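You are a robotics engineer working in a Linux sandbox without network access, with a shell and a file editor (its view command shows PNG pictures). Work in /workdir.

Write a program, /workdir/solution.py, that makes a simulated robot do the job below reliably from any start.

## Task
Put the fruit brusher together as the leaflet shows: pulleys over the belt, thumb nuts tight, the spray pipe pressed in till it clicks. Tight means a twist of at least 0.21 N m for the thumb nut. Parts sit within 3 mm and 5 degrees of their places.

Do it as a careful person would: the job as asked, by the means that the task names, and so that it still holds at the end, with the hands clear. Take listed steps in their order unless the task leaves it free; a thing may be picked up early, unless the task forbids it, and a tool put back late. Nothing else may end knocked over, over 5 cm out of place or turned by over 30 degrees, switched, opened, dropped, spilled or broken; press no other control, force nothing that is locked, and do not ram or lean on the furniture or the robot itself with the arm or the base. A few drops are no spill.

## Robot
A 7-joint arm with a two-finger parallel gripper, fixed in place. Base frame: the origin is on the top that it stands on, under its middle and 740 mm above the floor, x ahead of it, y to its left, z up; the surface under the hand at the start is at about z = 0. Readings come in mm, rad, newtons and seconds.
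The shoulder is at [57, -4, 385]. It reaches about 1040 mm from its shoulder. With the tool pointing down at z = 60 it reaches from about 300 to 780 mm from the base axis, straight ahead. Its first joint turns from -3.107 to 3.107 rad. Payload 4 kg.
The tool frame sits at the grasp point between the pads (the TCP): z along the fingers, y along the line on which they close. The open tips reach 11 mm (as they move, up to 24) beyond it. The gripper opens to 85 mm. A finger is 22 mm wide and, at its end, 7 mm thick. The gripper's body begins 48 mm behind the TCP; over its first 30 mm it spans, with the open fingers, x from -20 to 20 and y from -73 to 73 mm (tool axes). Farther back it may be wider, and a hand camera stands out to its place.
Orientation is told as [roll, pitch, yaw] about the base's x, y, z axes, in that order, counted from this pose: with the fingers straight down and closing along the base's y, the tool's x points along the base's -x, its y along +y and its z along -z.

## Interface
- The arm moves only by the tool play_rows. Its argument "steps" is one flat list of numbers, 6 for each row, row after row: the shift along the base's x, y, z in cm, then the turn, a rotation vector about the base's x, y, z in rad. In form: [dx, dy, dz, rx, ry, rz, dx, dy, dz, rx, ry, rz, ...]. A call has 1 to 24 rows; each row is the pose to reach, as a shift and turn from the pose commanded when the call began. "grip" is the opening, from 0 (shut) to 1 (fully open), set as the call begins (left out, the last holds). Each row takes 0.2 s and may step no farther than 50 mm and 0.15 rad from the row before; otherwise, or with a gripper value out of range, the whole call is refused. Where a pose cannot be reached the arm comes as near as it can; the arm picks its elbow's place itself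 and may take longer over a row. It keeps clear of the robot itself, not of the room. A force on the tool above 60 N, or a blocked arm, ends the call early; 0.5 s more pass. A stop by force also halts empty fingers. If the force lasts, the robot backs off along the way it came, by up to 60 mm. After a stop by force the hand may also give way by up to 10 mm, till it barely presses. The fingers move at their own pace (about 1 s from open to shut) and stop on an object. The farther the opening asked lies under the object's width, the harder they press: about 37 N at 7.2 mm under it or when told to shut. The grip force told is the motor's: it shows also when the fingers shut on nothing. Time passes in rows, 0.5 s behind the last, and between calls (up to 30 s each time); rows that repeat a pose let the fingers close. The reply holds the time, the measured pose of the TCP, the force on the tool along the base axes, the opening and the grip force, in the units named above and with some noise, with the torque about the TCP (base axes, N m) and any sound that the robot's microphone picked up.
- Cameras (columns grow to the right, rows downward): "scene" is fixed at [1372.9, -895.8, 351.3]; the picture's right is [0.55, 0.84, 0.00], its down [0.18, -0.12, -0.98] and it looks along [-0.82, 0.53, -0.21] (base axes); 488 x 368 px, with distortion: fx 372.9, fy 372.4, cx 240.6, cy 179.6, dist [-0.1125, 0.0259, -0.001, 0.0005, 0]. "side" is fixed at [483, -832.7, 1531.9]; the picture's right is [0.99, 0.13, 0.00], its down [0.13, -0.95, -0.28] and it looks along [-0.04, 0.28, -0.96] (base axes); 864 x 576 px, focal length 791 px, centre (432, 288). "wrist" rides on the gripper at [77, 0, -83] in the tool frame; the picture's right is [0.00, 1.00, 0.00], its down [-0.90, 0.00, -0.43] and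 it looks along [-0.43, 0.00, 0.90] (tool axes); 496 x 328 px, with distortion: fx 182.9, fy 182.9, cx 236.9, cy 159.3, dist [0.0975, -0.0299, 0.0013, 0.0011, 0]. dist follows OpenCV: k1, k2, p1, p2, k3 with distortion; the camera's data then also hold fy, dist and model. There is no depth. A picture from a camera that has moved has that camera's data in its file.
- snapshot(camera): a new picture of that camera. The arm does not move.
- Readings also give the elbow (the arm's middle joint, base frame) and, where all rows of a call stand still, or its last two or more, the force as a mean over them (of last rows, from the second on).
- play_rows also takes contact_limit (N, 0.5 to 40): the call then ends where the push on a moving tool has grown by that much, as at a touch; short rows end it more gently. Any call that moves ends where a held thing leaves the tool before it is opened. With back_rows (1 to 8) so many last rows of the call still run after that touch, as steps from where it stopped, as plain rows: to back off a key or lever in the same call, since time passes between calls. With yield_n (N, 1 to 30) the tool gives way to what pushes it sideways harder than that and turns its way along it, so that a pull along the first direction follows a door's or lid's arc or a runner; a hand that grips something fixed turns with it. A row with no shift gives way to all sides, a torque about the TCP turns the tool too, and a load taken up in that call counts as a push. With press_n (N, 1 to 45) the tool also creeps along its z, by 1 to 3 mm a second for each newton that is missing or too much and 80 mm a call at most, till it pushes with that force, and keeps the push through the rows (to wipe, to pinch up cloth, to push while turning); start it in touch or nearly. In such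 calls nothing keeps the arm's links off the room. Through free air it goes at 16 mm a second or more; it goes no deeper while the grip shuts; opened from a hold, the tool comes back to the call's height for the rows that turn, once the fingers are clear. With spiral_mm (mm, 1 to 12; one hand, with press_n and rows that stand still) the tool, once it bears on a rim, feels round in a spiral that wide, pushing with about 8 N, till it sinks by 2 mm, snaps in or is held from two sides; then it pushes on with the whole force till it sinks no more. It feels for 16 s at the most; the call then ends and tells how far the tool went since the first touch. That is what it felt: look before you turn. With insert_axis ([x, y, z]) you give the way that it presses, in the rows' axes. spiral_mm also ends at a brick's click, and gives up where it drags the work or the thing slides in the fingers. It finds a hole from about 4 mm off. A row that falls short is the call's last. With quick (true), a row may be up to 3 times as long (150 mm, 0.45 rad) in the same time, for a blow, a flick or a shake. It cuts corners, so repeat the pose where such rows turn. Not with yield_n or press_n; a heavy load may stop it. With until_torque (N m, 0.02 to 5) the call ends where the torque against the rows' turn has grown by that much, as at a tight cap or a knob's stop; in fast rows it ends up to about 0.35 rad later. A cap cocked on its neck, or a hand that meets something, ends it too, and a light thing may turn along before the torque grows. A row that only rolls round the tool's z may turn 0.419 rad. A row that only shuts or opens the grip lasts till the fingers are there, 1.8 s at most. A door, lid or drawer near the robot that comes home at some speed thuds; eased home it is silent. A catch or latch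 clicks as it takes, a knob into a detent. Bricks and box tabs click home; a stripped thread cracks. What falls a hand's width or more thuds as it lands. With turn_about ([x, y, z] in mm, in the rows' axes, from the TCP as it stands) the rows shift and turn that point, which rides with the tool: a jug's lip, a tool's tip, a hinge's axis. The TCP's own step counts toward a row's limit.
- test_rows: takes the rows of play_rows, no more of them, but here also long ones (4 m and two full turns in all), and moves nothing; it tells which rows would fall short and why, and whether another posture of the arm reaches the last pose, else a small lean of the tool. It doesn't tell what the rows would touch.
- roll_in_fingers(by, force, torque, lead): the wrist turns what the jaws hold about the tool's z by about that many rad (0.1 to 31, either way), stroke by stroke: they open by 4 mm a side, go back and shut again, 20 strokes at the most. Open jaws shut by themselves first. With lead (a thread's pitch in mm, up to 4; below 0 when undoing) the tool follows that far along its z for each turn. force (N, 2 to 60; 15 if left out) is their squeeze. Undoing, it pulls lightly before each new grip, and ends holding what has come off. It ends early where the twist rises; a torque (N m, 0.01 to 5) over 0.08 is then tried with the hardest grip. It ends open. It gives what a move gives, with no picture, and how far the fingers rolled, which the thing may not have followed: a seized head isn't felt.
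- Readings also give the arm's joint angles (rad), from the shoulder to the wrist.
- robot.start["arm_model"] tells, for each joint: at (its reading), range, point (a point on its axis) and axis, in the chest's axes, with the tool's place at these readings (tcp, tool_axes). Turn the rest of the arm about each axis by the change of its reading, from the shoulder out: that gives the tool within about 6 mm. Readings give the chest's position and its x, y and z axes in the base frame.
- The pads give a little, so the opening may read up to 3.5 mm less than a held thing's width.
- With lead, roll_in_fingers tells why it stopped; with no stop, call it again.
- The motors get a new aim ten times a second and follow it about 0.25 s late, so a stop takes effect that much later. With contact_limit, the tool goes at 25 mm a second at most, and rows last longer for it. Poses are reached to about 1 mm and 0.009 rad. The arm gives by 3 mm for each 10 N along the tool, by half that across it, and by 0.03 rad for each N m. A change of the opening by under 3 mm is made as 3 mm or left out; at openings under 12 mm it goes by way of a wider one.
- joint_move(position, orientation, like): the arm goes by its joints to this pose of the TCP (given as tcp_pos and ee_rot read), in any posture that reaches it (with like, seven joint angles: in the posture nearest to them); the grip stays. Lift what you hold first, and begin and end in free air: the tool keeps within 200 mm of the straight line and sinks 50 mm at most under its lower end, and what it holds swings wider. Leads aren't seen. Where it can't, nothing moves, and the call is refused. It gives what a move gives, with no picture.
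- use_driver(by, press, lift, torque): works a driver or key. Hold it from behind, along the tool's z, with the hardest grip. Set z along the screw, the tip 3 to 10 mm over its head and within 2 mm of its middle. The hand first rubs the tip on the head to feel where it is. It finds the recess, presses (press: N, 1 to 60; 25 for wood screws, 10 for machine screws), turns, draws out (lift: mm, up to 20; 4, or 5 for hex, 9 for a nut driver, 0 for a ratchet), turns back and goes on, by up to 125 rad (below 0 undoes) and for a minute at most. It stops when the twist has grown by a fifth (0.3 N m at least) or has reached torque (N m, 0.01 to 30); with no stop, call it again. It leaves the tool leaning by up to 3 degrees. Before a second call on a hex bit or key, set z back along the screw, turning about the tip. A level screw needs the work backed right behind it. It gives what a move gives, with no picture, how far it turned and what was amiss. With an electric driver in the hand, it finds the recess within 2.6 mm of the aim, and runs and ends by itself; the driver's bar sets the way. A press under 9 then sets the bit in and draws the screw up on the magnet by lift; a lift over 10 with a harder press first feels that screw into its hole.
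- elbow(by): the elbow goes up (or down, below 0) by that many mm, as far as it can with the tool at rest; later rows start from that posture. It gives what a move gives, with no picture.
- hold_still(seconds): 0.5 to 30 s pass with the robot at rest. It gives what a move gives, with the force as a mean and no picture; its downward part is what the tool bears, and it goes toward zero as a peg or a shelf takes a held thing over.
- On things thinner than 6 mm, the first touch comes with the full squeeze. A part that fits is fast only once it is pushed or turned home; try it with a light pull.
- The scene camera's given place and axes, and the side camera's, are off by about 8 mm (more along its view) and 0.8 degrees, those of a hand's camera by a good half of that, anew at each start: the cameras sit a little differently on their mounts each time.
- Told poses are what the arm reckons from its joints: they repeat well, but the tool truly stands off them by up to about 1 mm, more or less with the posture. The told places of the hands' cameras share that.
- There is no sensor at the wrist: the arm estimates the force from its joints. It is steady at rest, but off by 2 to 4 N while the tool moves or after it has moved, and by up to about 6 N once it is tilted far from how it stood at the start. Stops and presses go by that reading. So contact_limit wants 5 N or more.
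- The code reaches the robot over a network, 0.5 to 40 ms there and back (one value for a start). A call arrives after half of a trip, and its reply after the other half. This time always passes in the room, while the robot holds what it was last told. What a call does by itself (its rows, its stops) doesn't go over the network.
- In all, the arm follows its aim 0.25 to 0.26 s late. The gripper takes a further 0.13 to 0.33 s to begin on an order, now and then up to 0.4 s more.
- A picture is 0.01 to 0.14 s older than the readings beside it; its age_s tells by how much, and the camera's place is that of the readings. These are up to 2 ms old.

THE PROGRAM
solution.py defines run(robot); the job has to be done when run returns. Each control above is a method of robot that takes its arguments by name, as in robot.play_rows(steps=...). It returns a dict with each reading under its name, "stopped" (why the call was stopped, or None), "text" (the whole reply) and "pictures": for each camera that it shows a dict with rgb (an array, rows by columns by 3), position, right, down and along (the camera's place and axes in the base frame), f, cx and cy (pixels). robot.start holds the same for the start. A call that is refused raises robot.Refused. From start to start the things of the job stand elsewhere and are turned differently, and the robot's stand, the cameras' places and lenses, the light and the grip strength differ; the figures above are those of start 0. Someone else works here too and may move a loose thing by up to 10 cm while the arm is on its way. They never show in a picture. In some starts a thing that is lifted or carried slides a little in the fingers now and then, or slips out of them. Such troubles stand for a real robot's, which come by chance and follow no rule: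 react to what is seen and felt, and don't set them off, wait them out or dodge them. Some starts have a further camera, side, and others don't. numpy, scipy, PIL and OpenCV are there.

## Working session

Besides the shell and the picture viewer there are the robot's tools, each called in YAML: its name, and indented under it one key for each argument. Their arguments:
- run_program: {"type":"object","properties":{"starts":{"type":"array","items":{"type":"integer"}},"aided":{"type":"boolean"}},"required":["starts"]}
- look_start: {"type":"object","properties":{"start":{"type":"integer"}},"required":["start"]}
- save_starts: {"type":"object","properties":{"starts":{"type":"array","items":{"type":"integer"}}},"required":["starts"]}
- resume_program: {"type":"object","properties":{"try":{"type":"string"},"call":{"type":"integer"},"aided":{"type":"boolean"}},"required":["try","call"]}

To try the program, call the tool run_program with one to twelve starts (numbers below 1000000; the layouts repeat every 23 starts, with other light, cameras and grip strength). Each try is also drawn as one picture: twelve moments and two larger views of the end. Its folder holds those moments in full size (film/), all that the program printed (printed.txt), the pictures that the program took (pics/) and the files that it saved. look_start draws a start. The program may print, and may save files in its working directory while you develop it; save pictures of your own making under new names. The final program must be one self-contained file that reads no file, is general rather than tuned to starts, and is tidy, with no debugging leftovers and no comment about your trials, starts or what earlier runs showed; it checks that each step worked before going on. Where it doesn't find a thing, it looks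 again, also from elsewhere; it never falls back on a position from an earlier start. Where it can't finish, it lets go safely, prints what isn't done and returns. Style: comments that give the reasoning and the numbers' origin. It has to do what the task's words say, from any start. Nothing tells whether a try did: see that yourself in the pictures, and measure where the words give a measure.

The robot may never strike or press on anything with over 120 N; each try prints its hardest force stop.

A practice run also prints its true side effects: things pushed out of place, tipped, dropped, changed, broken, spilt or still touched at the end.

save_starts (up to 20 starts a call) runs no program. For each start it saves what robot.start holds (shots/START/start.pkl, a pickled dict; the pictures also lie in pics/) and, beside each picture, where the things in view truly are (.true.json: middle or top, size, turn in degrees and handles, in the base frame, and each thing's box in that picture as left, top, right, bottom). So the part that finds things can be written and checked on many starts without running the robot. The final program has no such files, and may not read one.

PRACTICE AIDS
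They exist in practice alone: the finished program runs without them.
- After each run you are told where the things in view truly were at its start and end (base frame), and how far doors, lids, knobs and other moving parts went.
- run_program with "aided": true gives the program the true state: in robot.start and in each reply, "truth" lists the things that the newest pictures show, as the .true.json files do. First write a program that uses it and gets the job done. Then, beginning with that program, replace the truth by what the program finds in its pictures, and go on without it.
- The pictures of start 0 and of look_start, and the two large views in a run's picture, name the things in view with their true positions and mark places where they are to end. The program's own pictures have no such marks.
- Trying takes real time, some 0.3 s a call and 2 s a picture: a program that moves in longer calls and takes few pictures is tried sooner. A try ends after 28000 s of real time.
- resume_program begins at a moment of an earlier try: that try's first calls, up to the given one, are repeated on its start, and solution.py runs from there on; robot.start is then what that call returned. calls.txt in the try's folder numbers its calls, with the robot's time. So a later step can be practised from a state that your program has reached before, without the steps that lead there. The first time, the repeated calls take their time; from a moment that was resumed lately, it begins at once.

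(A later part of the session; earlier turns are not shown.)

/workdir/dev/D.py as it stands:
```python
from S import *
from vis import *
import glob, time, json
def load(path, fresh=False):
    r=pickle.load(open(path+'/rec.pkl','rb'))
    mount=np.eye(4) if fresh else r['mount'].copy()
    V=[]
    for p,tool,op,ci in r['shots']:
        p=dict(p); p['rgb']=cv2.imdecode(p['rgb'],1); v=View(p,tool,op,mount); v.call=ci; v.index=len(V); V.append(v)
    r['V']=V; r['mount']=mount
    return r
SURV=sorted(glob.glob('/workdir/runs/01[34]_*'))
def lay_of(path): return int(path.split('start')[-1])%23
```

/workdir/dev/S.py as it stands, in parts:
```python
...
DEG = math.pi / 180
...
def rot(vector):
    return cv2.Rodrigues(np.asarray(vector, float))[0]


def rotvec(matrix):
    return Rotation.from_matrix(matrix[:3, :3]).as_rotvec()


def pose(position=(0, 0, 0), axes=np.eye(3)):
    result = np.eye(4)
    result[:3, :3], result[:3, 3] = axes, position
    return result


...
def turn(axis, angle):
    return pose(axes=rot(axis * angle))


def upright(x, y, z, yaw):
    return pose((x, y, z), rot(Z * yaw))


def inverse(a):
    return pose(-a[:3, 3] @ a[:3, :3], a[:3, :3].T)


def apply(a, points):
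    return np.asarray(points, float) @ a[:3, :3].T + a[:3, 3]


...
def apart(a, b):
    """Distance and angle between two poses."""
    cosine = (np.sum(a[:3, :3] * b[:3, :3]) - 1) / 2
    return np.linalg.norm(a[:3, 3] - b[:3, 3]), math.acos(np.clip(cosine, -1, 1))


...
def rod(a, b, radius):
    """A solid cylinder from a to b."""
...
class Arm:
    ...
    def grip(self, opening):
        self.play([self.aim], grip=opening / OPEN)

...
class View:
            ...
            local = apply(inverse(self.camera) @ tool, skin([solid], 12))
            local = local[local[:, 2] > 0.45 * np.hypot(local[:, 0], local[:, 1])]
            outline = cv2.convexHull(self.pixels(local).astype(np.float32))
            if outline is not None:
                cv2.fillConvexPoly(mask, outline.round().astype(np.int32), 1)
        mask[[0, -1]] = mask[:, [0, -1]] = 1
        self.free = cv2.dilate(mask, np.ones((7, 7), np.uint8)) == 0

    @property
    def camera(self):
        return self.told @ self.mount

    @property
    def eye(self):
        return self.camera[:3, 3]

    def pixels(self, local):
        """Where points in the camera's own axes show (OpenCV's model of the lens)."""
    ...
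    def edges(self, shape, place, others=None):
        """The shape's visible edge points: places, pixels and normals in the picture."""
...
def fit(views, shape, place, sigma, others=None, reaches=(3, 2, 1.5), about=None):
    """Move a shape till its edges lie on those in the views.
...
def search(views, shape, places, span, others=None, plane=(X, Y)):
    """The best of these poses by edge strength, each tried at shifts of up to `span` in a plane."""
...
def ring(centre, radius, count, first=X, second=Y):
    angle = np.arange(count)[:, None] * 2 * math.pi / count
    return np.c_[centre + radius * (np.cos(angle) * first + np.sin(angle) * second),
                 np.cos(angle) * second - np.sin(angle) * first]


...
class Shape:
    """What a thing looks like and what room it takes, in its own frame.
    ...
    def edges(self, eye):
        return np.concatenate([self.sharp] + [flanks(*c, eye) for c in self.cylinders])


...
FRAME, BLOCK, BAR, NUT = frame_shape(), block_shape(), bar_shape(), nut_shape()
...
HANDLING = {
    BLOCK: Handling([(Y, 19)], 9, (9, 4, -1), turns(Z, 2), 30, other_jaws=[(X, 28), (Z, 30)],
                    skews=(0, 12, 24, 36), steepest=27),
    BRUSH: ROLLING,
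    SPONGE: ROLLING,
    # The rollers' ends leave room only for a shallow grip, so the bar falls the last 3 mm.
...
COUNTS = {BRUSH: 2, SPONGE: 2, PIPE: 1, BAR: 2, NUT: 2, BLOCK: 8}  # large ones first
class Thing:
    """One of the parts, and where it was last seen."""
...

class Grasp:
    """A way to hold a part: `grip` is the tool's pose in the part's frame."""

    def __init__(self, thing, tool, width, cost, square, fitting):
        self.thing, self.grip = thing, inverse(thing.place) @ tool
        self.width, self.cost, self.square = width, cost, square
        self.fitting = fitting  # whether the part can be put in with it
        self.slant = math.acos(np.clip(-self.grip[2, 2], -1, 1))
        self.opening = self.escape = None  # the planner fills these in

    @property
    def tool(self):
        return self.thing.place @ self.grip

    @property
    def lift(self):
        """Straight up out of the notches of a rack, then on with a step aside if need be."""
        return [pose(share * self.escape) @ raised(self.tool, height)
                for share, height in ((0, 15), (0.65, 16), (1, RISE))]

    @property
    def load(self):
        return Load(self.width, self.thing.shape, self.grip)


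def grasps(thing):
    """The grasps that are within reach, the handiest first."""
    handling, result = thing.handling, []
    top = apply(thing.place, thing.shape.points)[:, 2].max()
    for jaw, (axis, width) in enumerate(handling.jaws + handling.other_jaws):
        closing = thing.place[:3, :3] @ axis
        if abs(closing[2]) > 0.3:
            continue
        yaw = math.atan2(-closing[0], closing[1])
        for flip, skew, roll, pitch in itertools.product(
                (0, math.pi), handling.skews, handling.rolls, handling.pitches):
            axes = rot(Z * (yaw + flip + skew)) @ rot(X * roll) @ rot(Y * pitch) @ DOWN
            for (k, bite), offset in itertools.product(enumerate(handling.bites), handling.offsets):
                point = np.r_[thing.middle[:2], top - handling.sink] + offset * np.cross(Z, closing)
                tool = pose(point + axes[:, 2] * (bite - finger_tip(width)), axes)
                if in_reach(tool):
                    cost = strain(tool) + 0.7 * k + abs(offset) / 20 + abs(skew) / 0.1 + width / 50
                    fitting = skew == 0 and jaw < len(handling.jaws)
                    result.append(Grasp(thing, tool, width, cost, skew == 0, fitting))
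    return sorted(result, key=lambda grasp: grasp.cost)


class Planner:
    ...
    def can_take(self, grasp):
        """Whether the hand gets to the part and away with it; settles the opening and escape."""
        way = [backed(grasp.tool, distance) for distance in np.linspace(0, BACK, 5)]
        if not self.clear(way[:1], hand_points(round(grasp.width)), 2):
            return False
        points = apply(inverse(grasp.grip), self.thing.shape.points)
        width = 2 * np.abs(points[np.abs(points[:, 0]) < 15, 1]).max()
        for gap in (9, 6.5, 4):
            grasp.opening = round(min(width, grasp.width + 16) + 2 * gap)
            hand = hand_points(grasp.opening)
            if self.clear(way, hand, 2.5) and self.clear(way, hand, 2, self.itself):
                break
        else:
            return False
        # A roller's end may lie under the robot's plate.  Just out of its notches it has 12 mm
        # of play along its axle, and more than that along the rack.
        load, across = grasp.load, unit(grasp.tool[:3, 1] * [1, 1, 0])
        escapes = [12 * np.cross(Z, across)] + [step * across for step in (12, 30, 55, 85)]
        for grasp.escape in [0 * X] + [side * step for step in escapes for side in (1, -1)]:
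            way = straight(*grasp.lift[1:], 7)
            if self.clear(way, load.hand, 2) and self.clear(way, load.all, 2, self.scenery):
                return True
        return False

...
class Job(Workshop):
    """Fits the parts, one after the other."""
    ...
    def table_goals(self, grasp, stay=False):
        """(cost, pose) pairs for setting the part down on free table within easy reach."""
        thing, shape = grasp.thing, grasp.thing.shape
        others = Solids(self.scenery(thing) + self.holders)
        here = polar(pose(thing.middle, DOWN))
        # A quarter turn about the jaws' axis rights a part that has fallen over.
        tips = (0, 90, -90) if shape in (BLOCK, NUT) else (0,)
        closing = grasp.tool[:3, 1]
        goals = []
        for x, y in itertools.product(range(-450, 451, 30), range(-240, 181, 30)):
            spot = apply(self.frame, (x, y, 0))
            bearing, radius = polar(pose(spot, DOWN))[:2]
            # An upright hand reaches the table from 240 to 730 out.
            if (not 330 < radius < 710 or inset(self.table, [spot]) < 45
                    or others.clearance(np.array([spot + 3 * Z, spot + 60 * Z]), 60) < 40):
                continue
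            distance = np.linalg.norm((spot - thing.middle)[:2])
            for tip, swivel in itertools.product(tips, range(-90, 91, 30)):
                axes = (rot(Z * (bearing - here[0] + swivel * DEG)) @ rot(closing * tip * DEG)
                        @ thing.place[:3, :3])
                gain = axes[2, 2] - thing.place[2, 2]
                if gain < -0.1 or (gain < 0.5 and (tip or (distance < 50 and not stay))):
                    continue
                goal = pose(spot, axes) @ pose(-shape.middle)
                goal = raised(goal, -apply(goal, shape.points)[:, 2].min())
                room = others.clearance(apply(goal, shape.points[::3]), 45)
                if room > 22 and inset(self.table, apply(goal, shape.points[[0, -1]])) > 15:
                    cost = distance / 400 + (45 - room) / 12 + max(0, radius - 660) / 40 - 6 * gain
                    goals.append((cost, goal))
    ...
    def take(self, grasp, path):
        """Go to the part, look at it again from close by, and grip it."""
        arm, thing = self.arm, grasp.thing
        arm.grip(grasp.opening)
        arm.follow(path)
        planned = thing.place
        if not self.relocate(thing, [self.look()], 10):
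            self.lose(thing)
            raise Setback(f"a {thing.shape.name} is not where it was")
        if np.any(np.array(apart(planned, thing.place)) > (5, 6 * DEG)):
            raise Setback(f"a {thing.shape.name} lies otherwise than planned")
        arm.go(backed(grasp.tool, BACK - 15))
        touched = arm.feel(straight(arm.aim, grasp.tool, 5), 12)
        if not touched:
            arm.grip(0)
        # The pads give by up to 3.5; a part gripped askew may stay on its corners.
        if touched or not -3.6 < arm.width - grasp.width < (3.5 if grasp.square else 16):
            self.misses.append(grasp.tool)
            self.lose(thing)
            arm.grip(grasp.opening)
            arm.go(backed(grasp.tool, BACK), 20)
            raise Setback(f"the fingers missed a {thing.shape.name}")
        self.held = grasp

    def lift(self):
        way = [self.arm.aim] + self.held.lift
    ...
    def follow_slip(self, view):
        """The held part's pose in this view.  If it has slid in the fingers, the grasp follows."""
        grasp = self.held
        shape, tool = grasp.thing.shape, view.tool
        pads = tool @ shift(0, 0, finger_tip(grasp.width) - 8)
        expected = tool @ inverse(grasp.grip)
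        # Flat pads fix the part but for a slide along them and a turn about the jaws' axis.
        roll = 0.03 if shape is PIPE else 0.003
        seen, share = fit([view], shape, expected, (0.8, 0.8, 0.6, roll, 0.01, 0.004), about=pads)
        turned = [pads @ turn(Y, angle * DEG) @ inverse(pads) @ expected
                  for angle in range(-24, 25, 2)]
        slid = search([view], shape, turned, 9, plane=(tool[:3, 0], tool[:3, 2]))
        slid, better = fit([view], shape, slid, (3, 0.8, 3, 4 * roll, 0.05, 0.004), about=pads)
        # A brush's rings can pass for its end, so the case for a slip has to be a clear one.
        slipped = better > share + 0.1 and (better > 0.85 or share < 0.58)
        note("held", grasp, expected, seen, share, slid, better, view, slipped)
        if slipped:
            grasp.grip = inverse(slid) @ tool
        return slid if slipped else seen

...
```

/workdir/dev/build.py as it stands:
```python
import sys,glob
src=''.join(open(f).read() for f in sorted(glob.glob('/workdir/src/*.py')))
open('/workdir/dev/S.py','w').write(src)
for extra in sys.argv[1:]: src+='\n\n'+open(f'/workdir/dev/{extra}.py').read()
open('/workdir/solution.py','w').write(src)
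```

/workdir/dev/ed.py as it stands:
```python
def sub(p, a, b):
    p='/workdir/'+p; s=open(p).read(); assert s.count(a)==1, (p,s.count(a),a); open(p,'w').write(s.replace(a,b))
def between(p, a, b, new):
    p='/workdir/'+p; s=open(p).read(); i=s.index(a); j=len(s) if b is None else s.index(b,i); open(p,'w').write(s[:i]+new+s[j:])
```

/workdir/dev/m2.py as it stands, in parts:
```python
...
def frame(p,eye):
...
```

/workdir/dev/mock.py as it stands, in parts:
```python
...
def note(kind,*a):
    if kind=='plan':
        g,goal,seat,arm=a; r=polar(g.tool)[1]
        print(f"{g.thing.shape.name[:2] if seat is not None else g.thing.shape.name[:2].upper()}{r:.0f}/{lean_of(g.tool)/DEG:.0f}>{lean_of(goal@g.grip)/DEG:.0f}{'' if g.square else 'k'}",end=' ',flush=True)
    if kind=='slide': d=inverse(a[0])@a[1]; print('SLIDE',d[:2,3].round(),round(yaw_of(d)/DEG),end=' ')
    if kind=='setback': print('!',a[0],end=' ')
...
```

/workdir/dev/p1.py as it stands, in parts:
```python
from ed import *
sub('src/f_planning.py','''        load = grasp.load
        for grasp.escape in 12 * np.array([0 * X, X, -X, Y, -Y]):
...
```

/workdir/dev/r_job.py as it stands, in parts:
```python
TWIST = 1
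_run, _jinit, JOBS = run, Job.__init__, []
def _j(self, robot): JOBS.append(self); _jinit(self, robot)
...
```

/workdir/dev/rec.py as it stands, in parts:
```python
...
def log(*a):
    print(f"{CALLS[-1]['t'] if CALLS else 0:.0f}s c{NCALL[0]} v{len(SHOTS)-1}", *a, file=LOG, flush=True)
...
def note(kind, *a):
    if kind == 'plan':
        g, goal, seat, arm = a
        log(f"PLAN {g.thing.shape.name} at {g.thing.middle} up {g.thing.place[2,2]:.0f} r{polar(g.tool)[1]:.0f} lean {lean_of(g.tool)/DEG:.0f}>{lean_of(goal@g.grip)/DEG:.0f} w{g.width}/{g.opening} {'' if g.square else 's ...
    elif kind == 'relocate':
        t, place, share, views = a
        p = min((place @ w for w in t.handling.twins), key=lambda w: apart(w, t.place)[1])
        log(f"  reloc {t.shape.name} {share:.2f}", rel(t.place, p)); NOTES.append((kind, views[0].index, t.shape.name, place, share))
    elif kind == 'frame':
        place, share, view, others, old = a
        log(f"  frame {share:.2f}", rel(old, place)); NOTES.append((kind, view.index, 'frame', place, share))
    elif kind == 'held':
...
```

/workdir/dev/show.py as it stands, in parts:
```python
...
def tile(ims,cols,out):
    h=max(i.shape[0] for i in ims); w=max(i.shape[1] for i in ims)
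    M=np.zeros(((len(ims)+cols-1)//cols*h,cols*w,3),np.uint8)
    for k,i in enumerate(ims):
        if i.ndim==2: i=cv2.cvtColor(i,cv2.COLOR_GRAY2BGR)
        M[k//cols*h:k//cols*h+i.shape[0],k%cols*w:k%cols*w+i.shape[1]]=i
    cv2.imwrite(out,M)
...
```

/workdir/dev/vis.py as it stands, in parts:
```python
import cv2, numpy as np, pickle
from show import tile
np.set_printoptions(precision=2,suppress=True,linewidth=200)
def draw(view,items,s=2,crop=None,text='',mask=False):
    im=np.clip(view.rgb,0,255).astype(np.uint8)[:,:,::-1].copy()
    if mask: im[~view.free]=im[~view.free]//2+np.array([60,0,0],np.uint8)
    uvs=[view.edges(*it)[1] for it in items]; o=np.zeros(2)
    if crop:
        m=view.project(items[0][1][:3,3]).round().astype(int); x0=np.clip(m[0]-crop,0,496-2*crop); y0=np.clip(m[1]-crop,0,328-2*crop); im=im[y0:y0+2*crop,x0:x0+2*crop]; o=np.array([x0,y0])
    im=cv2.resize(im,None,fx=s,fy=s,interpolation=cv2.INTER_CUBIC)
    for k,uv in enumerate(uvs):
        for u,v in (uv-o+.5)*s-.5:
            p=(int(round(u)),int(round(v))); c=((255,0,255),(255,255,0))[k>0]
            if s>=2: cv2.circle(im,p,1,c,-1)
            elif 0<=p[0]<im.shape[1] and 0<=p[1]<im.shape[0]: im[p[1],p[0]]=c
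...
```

View /workdir/v/a.png

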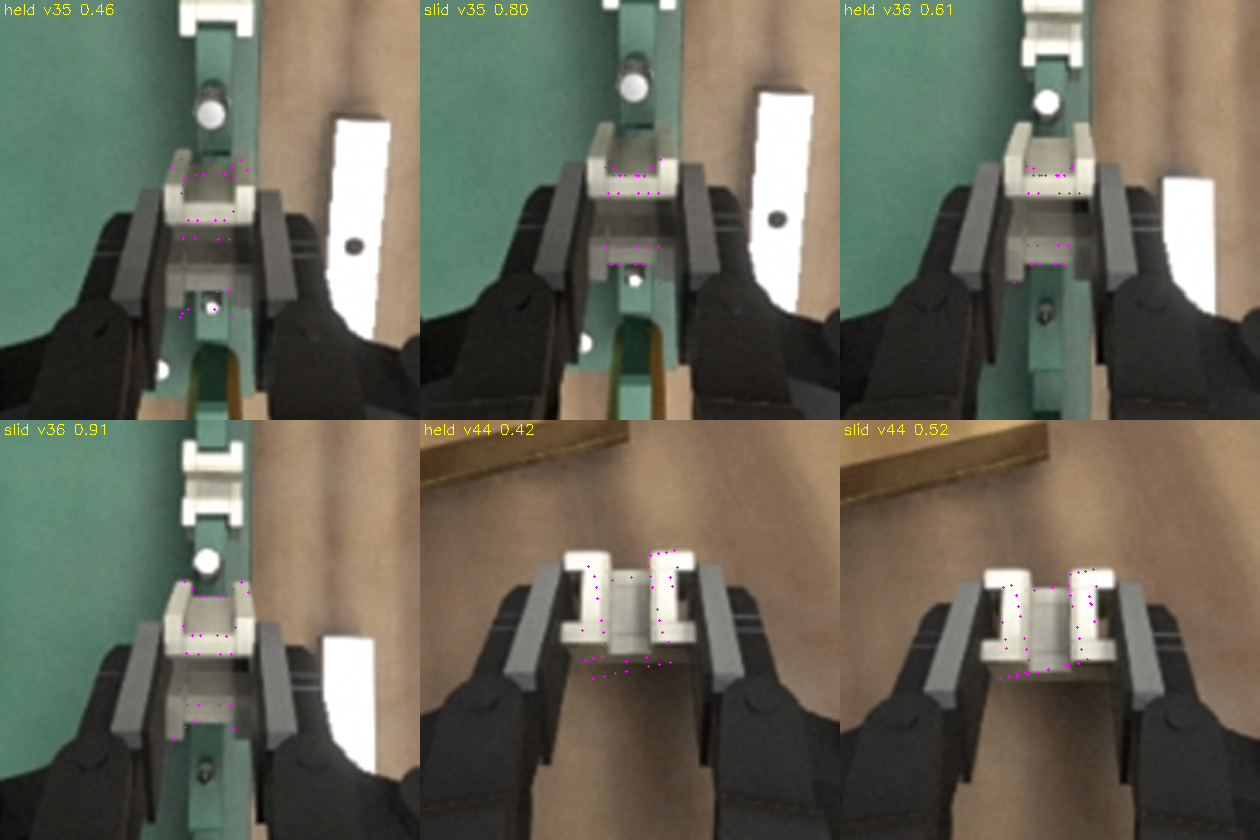

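```bash
cd /workdir/dev; cat > p2.py <<'E'
from ed import *
between('src/f_planning.py','class Grasp:','    @property\n    def lift','''class Grasp:
    """A way to hold a part: `grip` is the tool's pose in the part's frame.

    Jaws that come askew first turn the part square to them, to the pose `squared`.
    """

    def __init__(self, thing, tool, squared, width, cost, fitting):
        self.thing, self.width, self.cost = thing, width, cost
        self.grip, self.squaring = inverse(squared) @ tool, inverse(thing.place) @ squared
        self.askew = apart(squared, thing.place)[1] > DEG
        self.fitting = fitting and not self.askew  # whether the part can be put in with it
        self.slant = math.acos(np.clip(-self.grip[2, 2], -1, 1))
        self.opening = self.escape = None  # the planner fills these in

    @property
    def tool(self):
        return self.thing.place @ self.squaring @ self.grip

    def close(self):
        self.thing.place, self.squaring = self.thing.place @ self.squaring, np.eye(4)

''')
sub('src/f_planning.py','''                    fitting = skew == 0 and jaw < len(handling.jaws)
                    result.append(Grasp(thing, tool, width, cost, skew == 0, fitting))''','''                    squared = upright(*point, skew) @ pose(-point) @ thing.place
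                    result.append(Grasp(thing, tool, squared, width, cost, jaw < len(handling.jaws)))''')
sub('src/f_planning.py','points = apply(inverse(grasp.grip), self.thing.shape.points)','points = apply(inverse(grasp.tool) @ self.thing.place, self.thing.shape.points)')
sub('src/h_job.py','(3.5 if grasp.square else 16)','(16 if grasp.askew else 3.5)')
sub('src/h_job.py','''        self.held = grasp

''','''        grasp.close()
        self.held = grasp

''')
sub('src/h_job.py','''        closing = grasp.tool[:3, 1]
''','''        closing, lying = grasp.tool[:3, 1], (thing.place @ grasp.squaring)[:3, :3]
''')
sub('src/h_job.py','''                axes = (rot(Z * (bearing - here[0] + swivel * DEG)) @ rot(closing * tip * DEG)
                        @ thing.place[:3, :3])
                gain = axes[2, 2] - thing.place[2, 2]''','''                axes = rot(Z * (bearing - here[0] + swivel * DEG)) @ rot(closing * tip * DEG) @ lying
                gain = axes[2, 2] - lying[2, 2]''')
between('src/h_job.py','        turned = [pads @ turn(Y, angle * DEG)','        note("held"','''        fits = []
        for middle, span in ((0, 4), (0, 9), (-16, 9), (16, 9)):
            turned = [pads @ turn(Y, (middle + angle) * DEG) @ inverse(pads) @ expected
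                      for angle in range(-8, 9, 2)]
            start = search([view], shape, turned, span, plane=(tool[:3, 0], tool[:3, 2]))
            fits.append(fit([view], shape, start, (3, 0.8, 3, 4 * roll, 0.05, 0.004), about=pads))
        # A pose that hides most of the part behind the fingers must not win by its few edges.
        slid, better = max(fits, key=lambda f: f[1] ** 2 * len(view.edges(shape, f[0])[0]))
        # A brush's rings can pass for its end, so the case for a slip has to be a clear one.
        slipped = better > max(share + 0.1, 0.65) and (better > 0.85 or share < 0.58)
''')
sub('dev/mock.py',"'' if g.square else 'k'","'k' if g.askew else ''")
sub('dev/rec.py',"'' if g.square else 'skew'","'skew' if g.askew else ''")
sub('dev/r_job.py','TWIST = 1\n','')
E
python p2.py; python build.py rec r_job; cat > g3.py <<'E'
# re-run follow_slip on all recorded held views
from D import *
import S, sys
SH={s.name:s for s in COUNTS}
class G: pass
out=[]
def note(kind,g,exp,seen,share,slid,better,view,slipped): out.append((exp,seen,share,slid,better,slipped))
S.note=note
def rel(a,b):
    d=inverse(a)@b; return np.r_[d[:3,3],rotvec(d)/DEG].round(1)
for p in sorted(glob.glob('/workdir/runs/'+sys.argv[1])):
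    r=load(p); N=r['notes']; log=[l for l in open(p+'/log.txt') if '  held' in l]; k=0
    for kind,i,n,place,sh in N:
        if kind!='held': continue
        l=log[k]; k+=1
        d=np.array(l.split('[')[1].split(']')[0].split(),float); exp=place@inverse(pose(d[:3],rot(d[3:]*DEG)))
        v=r['V'][i]; j=Job.__new__(Job); g=G(); g.thing=Thing(SH[n],exp); g.grip=inverse(exp)@v.tool; g.width=HANDLING[SH[n]].jaws[0][1]; j.held=g
        j.follow_slip(v); e,seen,share,slid,better,sl=out[-1]
        if sl or 'SLID' in l or share<0.7: print(p[-8:],i,n[:6],f'{share:.2f} {better:.2f}',rel(e,slid),sl,'| was',l.split('slid')[1].strip())
E
python g3.py '017_*'
```

```text
_start10 42 bearin 0.30 0.38 [ 0.9 -0.8 -3.9  2.9  6.6 -0. ] False | was 0.32 [ 4.4 -2.2  9.8 -2.1 -4.8  0. ]
_start10 54 brush  0.61 0.75 [-0.5 -0.8 -1.   1.   0.1 -0.6] False | was 0.75 [-0.4 -0.8 -1.   1.1  0.1 -0.6]
_start11 52 brush  0.62 0.59 [-0.9  1.4 -5.7 -9.8  0.1  1.8] False | was 0.62 [ 1.1  3.1  4.6 -4.3 -0.   0.7]
_start13 48 sponge 0.76 0.93 [ 0.1 -1.4  0.1  0.3 -0.1  0.2] True | was 0.82 [ 0.1 -0.8  0.9  1.7 -0.1  0.2]
_start16 47 sponge 0.67 0.74 [-0.  -0.2 -1.5  2.5 -0.1 -0.7] False | was 0.69 [ 0.1 -0.2 -1.2  2.5 -0.1 -0.7]
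_start17 32 bearin 0.83 0.84 [-0.6  0.5  2.3 -0.2 -1.8  0. ] False | was 0.87 [-0.1  0.5  0.8 -0.3  1.6  0. ] SLID
_start17 44 bearin 0.67 0.63 [-0.3 -0.   1.5  0.7 -0.1  0. ] False | was 0.47 [-0.1  1.1 -2.2 -8.7 -0.  -0. ]
_start17 60 brush  0.69 0.69 [-0.1 -0.3 -0.2 -0.5 -0.1 -0.1] False | was 0.69 [-0.2 -0.3 -0.2 -0.4 -0.1 -0.1]
_start17 63 brush  0.48 0.54 [ 0.2 -0.1  0.2  1.5 -0.1  0.2] False | was 0.48 [ 0.1 -7.9  0.7 -0.5 -0.   0.2]
_start19 34 bearin 0.51 0.88 [-1.5  0.3 -4.4  0.1  1.5 -0. ] True | was 0.90 [-1.6  0.2 -4.3  0.1  1.5 -0. ] SLID
_start19 43 bearin 0.80 0.92 [-2.6  0.4 -0.7 -0.   7.1  0. ] True | was 0.92 [-2.5  0.4 -0.3 -0.1  7.1  0. ] SLID
_start19 52 brush  0.57 0.68 [ 0.1 -0.   3.5  3.2 -0.1 -1.1] True | was 0.70 [-0.1 -0.1  2.3  2.7 -0.1 -1. ]
_start19 55 brush  0.68 0.69 [-1.   0.9  3.3  4.2  0.1  0.6] False | was 0.65 [-1.   1.   3.1  4.2  0.1  0.6]
7_start3 21 bearin 0.77 0.87 [1.2 0.4 1.7 0.3 1.7 0. ] True | was 0.83 [1.1 0.5 1.5 0.4 1.6 0. ]
7_start3 51 brush  0.67 0.68 [-0.4 -2.4 -0.7  0.9 -0.1  0.2] False | was 0.66 [-0.5 -2.4 -0.5  1.  -0.1  0.2]
7_start3 54 brush  0.61 0.71 [-1.2 -0.8  4.2  4.2 -0.1  0.9] False | was 0.72 [-1.3 -0.8  4.4  4.3 -0.1  1. ]
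7_start3 63 thumb  0.65 0.89 [-0.4 -0.5  3.6  0.1 -0.4 -0. ] True | was 0.84 [-0.2 -0.3  3.4  0.7 -0.8 -0. ]
7_start4 60 clamp  0.21 0.22 [ 2.9  1.3 15.1  1.5 -6.7  0. ] False | was 0.21 [ 3.   1.3 15.7  1.6 -6.8  0.1]
7_start4 74 spray  0.87 0.91 [-0.6  3.4 -2.7 -1.5  0.5  0.3] False | was 0.89 [ 0.7  0.9  2.5  1.9  0.4 -0.4] SLID
7_start5 40 bearin 0.69 0.72 [ 1.5 -0.4  4.5  0.3 -7.8  0.1] False | was 0.70 [-0.1 -0.2  0.8  0.2  0.4  0. ]
7_start5 52 brush  0.65 0.68 [-1.3 -0.1 -1.4  3.   0.  -1.1] False | was 0.63 [-1.3 -0.1 -1.3  3.1  0.  -1.1]
7_start5 55 brush  0.57 0.54 [-0.4  1.1 -0.5  2.6 -0.   0.5] False | was 0.59 [ 0.9  1.  -4.7  2.1  0.1  0. ]
7_start6 35 bearin 0.58 0.79 [ 0.4 -0.2 -5.7  0.1 -0.1 -0. ] True | was 0.80 [-13.    0.7 -10.9   0.2  20.5   0.1] SLID
7_start6 36 bearin 0.64 0.91 [ 10.3  -0.9  11.2  -0.2 -19.9  -0. ] True | was 0.91 [ 10.3  -0.9  11.1  -0.2 -19.9  -0. ] SLID
7_start6 44 bearin 0.46 0.57 [-1.3 -4.7  0.2 -9.1  1.8  0.2] False | was 0.52 [-1.5 -5.9 -5.5 -8.1  1.7  0. ] SLID
7_start7 51 sponge 0.72 0.91 [-0.6 -1.   1.2  1.5  0.  -0.1] True | was 0.88 [-0.6 -1.1  1.2  1.2  0.  -0.1] SLID
7_start7 54 brush  0.53 0.79 [-0.7 -0.5 -0.7  1.4 -0.   0. ] True | was 0.57 [-0.4 -0.3 -1.7  1.2  0.  -0. ]
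7_start7 57 brush  0.63 0.76 [-0.4 -1.   0.2  1.5  0.  -0.1] False | was 0.76 [-0.4 -1.   0.2  1.5  0.  -0.2]
7_start7 60 clamp  0.20 0.31 [  3.8   1.1  24.9   4.5 -20.8   0.1] False | was 0.17 [ -1.3  -0.5  14.1   3.9 -18.5  -0.1]
7_start8 44 brush  0.68 0.83 [-0.1 -0.6  0.1  1.5  0.   0.1] False | was 0.85 [-0.1 -0.7 -0.   1.4  0.   0.1]
7_start8 47 brush  0.66 0.72 [ 0.3 -0.8  0.3  1.5  0.  -0.1] False | was 0.66 [ 0.  -0.5 -2.4  1.2 -0.   0.1]
```

```bash
cd /workdir/dev; cat > g4.py <<'E'
from D import *
import sys
SH={s.name:s for s in list(COUNTS)+[FRAME]}
ims=[]
for a in sys.argv[1:]:
    run,i=a.split(':'); r=load('/workdir/runs/'+run)
    for k,j,n,p,sh in r['notes']:
        if j==int(i) and k in('held','slid','relocate','inspect'):
            ims.append(draw(r['V'][j],[(SH[n],p)],2,text=f'{k} {a} {sh:.2f}')[:,200:800])
tile(ims,2,'../v/a.png')
E
python g4.py 017_start19:52 017_start3:54; grep -A3 "v52 .*held" ../runs/017_start19/log.txt | cut -c1-140;  grep -A5 "v54 .*held" ../runs/017_start3/log.txt | cut -c1-140
```

```text
339s c193 v52   held 0.59 [-0.4 -0.3 -0.2  1.5 -0.  -0.8] slid 0.70 [-0.1 -0.1  2.3  2.7 -0.1 -1. ] 
339s c193 v52   frame 0.79 [-0.9 -0.2  0.4  0.  -0.   0.1]
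342s c195 v52   insert 0 [ 0.5  1.5 -1. ] [3.0, 4.6, 1.4] 
346s c198 v53   frame 0.77 [-0.7  0.2  0.3 -0.  -0.   0. ]
394s c208 v54   held 0.70 [-0.8 -0.2  0.5  0.  -0.   0.3] slid 0.72 [-1.3 -0.8  4.4  4.3 -0.1  1. ] 
394s c208 v54   frame 0.85 [-1.  -0.2 -0.2 -0.1  0.  -0. ]
397s c210 v54   insert 0 [ 0.1 -0.5 -0.3] [3.3, 1.0, 7.9] 
400s c213 v55   frame 0.86 [-0.9 -0.4 -0.2 -0.1  0.  -0. ]
400s c213 v55   inspect 0.78 [-0.  -0.5 -0.2  0.  -0.  -0.3]
400s c213 v55 PLAN clamp bar at [ 667.4 -128.1    7.5] up 1 r621 lean 0>0 w20/38  to [ 0. 85. 75.] q3 -0.8
```

View /workdir/v/a.png

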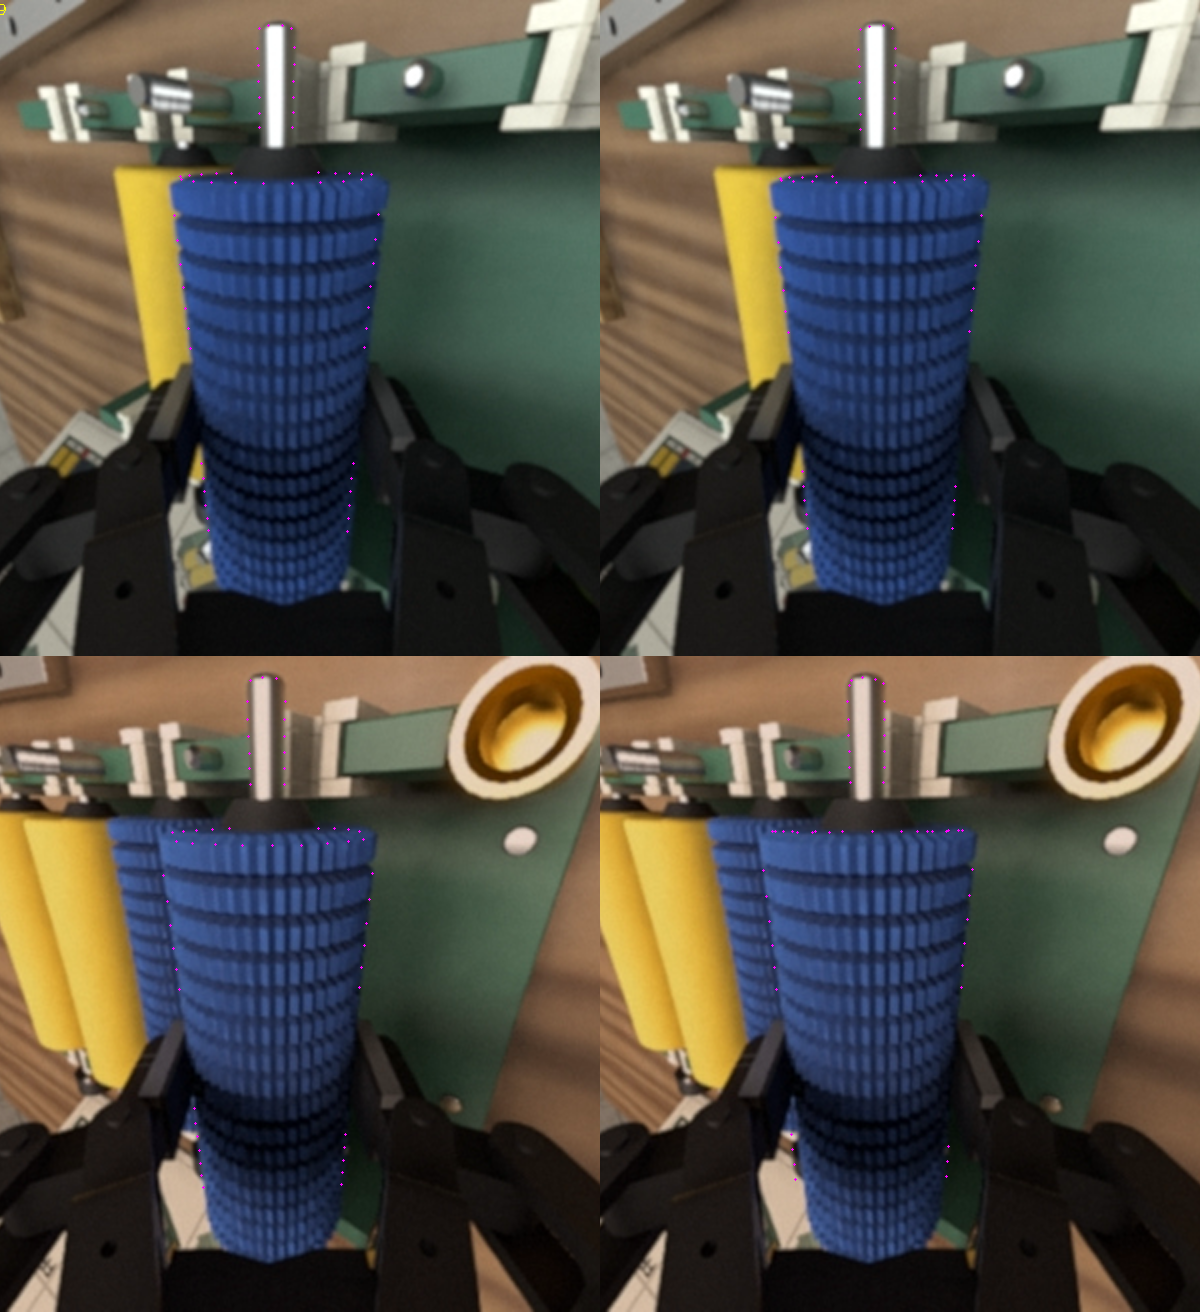

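```bash
cd /workdir/dev; cat > g5.py <<'E'
from D import *
def shape(R,r,L):
    parts = [(-L, L, R), (-74, 74, 9), (-96, 102, 4), (102, 116, 13)]
    solids = [rod(Y * a, Y * b, radius) for a, b, radius in parts]
    sharp = [ring(Y * y, radius, count, X, Z) for y, radius, count in ((-L, r, 28), (L, r, 28), (-96, 3.7, 8), (102, 13, 16), (116, 13, 16))]
    cylinders = [(Y * -65, Y * 65, R, 20), (Y * -96, Y * -75, 4, 6), (Y * 75, Y * 102, 4, 6), (Y * 102, Y * 116, 13, 4)]
    return Shape('x', solids, sharp, cylinders)
data={}
for p in sorted(glob.glob('/workdir/runs/017_*')):
    r=load(p)
    for kind,i,n,place,sh in r['notes']:
        if 'roller' in n and kind in('held','inspect','relocate'): data.setdefault((n,kind),[]).append((r['V'][i],place))
for n in ('brush roller','sponge roller'):
  for R,r,L in [(26,25,67.3),(26.5,25,67.3),(26.5,26,67.3),(27,26.5,67.3),(26,26,67.3),(25.5,25,67.3),(26.5,26.5,66.8),(26.5,26.5,67.8),(26,26,66.8),(26,26,67.8)]:
    s=shape(R,r,L)
    print(n[:5],R,r,L,[round(float(np.mean([fit([v],s,pl,(0.8,0.8,0.5,0.01,0.001,0.005))[1] for v,pl in data[n,k][:16]])),3) for k in('held','inspect','relocate')])
E
python g5.py
```

```text
brush 26 25 67.3 [0.681, 0.719, 0.805]
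brush 26.5 25 67.3 [0.677, 0.669, 0.769]
brush 26.5 26 67.3 [0.685, 0.695, 0.775]
brush 27 26.5 67.3 [0.584, 0.59, 0.677]
brush 26 26 67.3 [0.694, 0.721, 0.794]
brush 25.5 25 67.3 [0.647, 0.682, 0.775]
brush 26.5 26.5 66.8 [0.698, 0.694, 0.757]
brush 26.5 26.5 67.8 [0.677, 0.648, 0.736]
brush 26 26 66.8 [0.702, 0.722, 0.808]
brush 26 26 67.8 [0.703, 0.694, 0.77]
spong 26 25 67.3 [0.828, 0.776, 0.825]
spong 26.5 25 67.3 [0.844, 0.788, 0.805]
spong 26.5 26 67.3 [0.799, 0.789, 0.81]
spong 27 26.5 67.3 [0.654, 0.664, 0.642]
spong 26 26 67.3 [0.795, 0.783, 0.83]
spong 25.5 25 67.3 [0.749, 0.691, 0.775]
spong 26.5 26.5 66.8 [0.783, 0.79, 0.808]
spong 26.5 26.5 67.8 [0.779, 0.745, 0.783]
spong 26 26 66.8 [0.782, 0.779, 0.819]
spong 26 26 67.8 [0.803, 0.749, 0.825]
```

```bash
cd /workdir/dev; sed -i 's/max(share + 0.1, 0.65)/max(share + 0.1, 0.72)/' ../src/h_job.py; python build.py rec r_job; (timeout 570 sh -c 'python mock.py 1 3' > m0.txt 2>&1 &) ; timeout 550 sh -c 'python mock.py 4 5; python mock.py 9 10' > m1.txt 2>&1; sleep 20; cat m0.txt m1.txt
```

```text
L 14: be579/0>0 be600/26>26 be641/0>0 be646/0>0 be731/13>13 be736/13>13 BE642/0>0 be556/0>0 SLIDE [ 0. 60.] 60 BE937/50>50 be644/0>0 SLIDE [-52. -30.] -60 sp279/0>0 sp353/0>35 br270/10>35 br308/0>35 cl668/0>0 CL866/39>39 cl651/0>0 th493/0>0 th514/0>0 sp817/25>25 The fruit brusher is put toget | sim 866 cpu 31 ease 3 [2.1  1.62 1.38 2.44 0.74 1.57 2.99]
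L 0: be508/0>0 be577/0>0 be619/0>0 be668/0>0 be714/0>0 be780/13>13 BE817/26>26k be657/0>0 SLIDE [30.  0.] 20 BE891/39>39 be658/0>0 SLIDE [-28.  10.] -20 sp308/0>0 sp382/0>35 br296/0>35 br339/0>35 cl658/0>0 CL829/26>26 cl657/0>0 th490/0>0 th595/0>0 sp780/20>20 The fruit brusher is put toget | sim 858 cpu 23 ease 2 [1.84 1.54 0.88 2.37 1.94 1.38 2.42]
L 2: be367/0>0 be548/0>0 be561/0>0 be607/0>0 be609/0>0 be628/0>0 BE771/13>13 be652/0>0 SLIDE [30. 90.] 0 BE892/39>39 be654/0>0 SLIDE [-30. -90.] 0 br327/0>0 br328/0>35 sp318/0>35 sp352/0>35 cl584/0>0 cl726/0>0 th480/0>0 TH174/26>26 th506/0>0 sp787/20>20 The fruit brusher is put toget | sim 866 cpu 26 ease 2 [1.11 1.51 0.76 2.37 0.7  1.85 2.31]
L 21: be542/0>0 be590/0>0 be658/0>0 be658/13>13 be670/0>0 BE827/39>39 be660/0>0 BE885/39>39 be652/0>0 SLIDE [-30.   0.] 0 BE895/39>39k be652/0>0 SLIDE [30.  0.] 0 sp269/15>15 sp311/0>35 br278/0>35 br275/10>35 cl624/0>0 CL815/26>26 cl673/0>0 th573/0>0 th632/0>0 sp776/20>20 The fruit brusher is put toget | sim 872 cpu 80 ease 2 [1.36 1.61 0.87 2.42 0.94 1.42 2.2 ]
```

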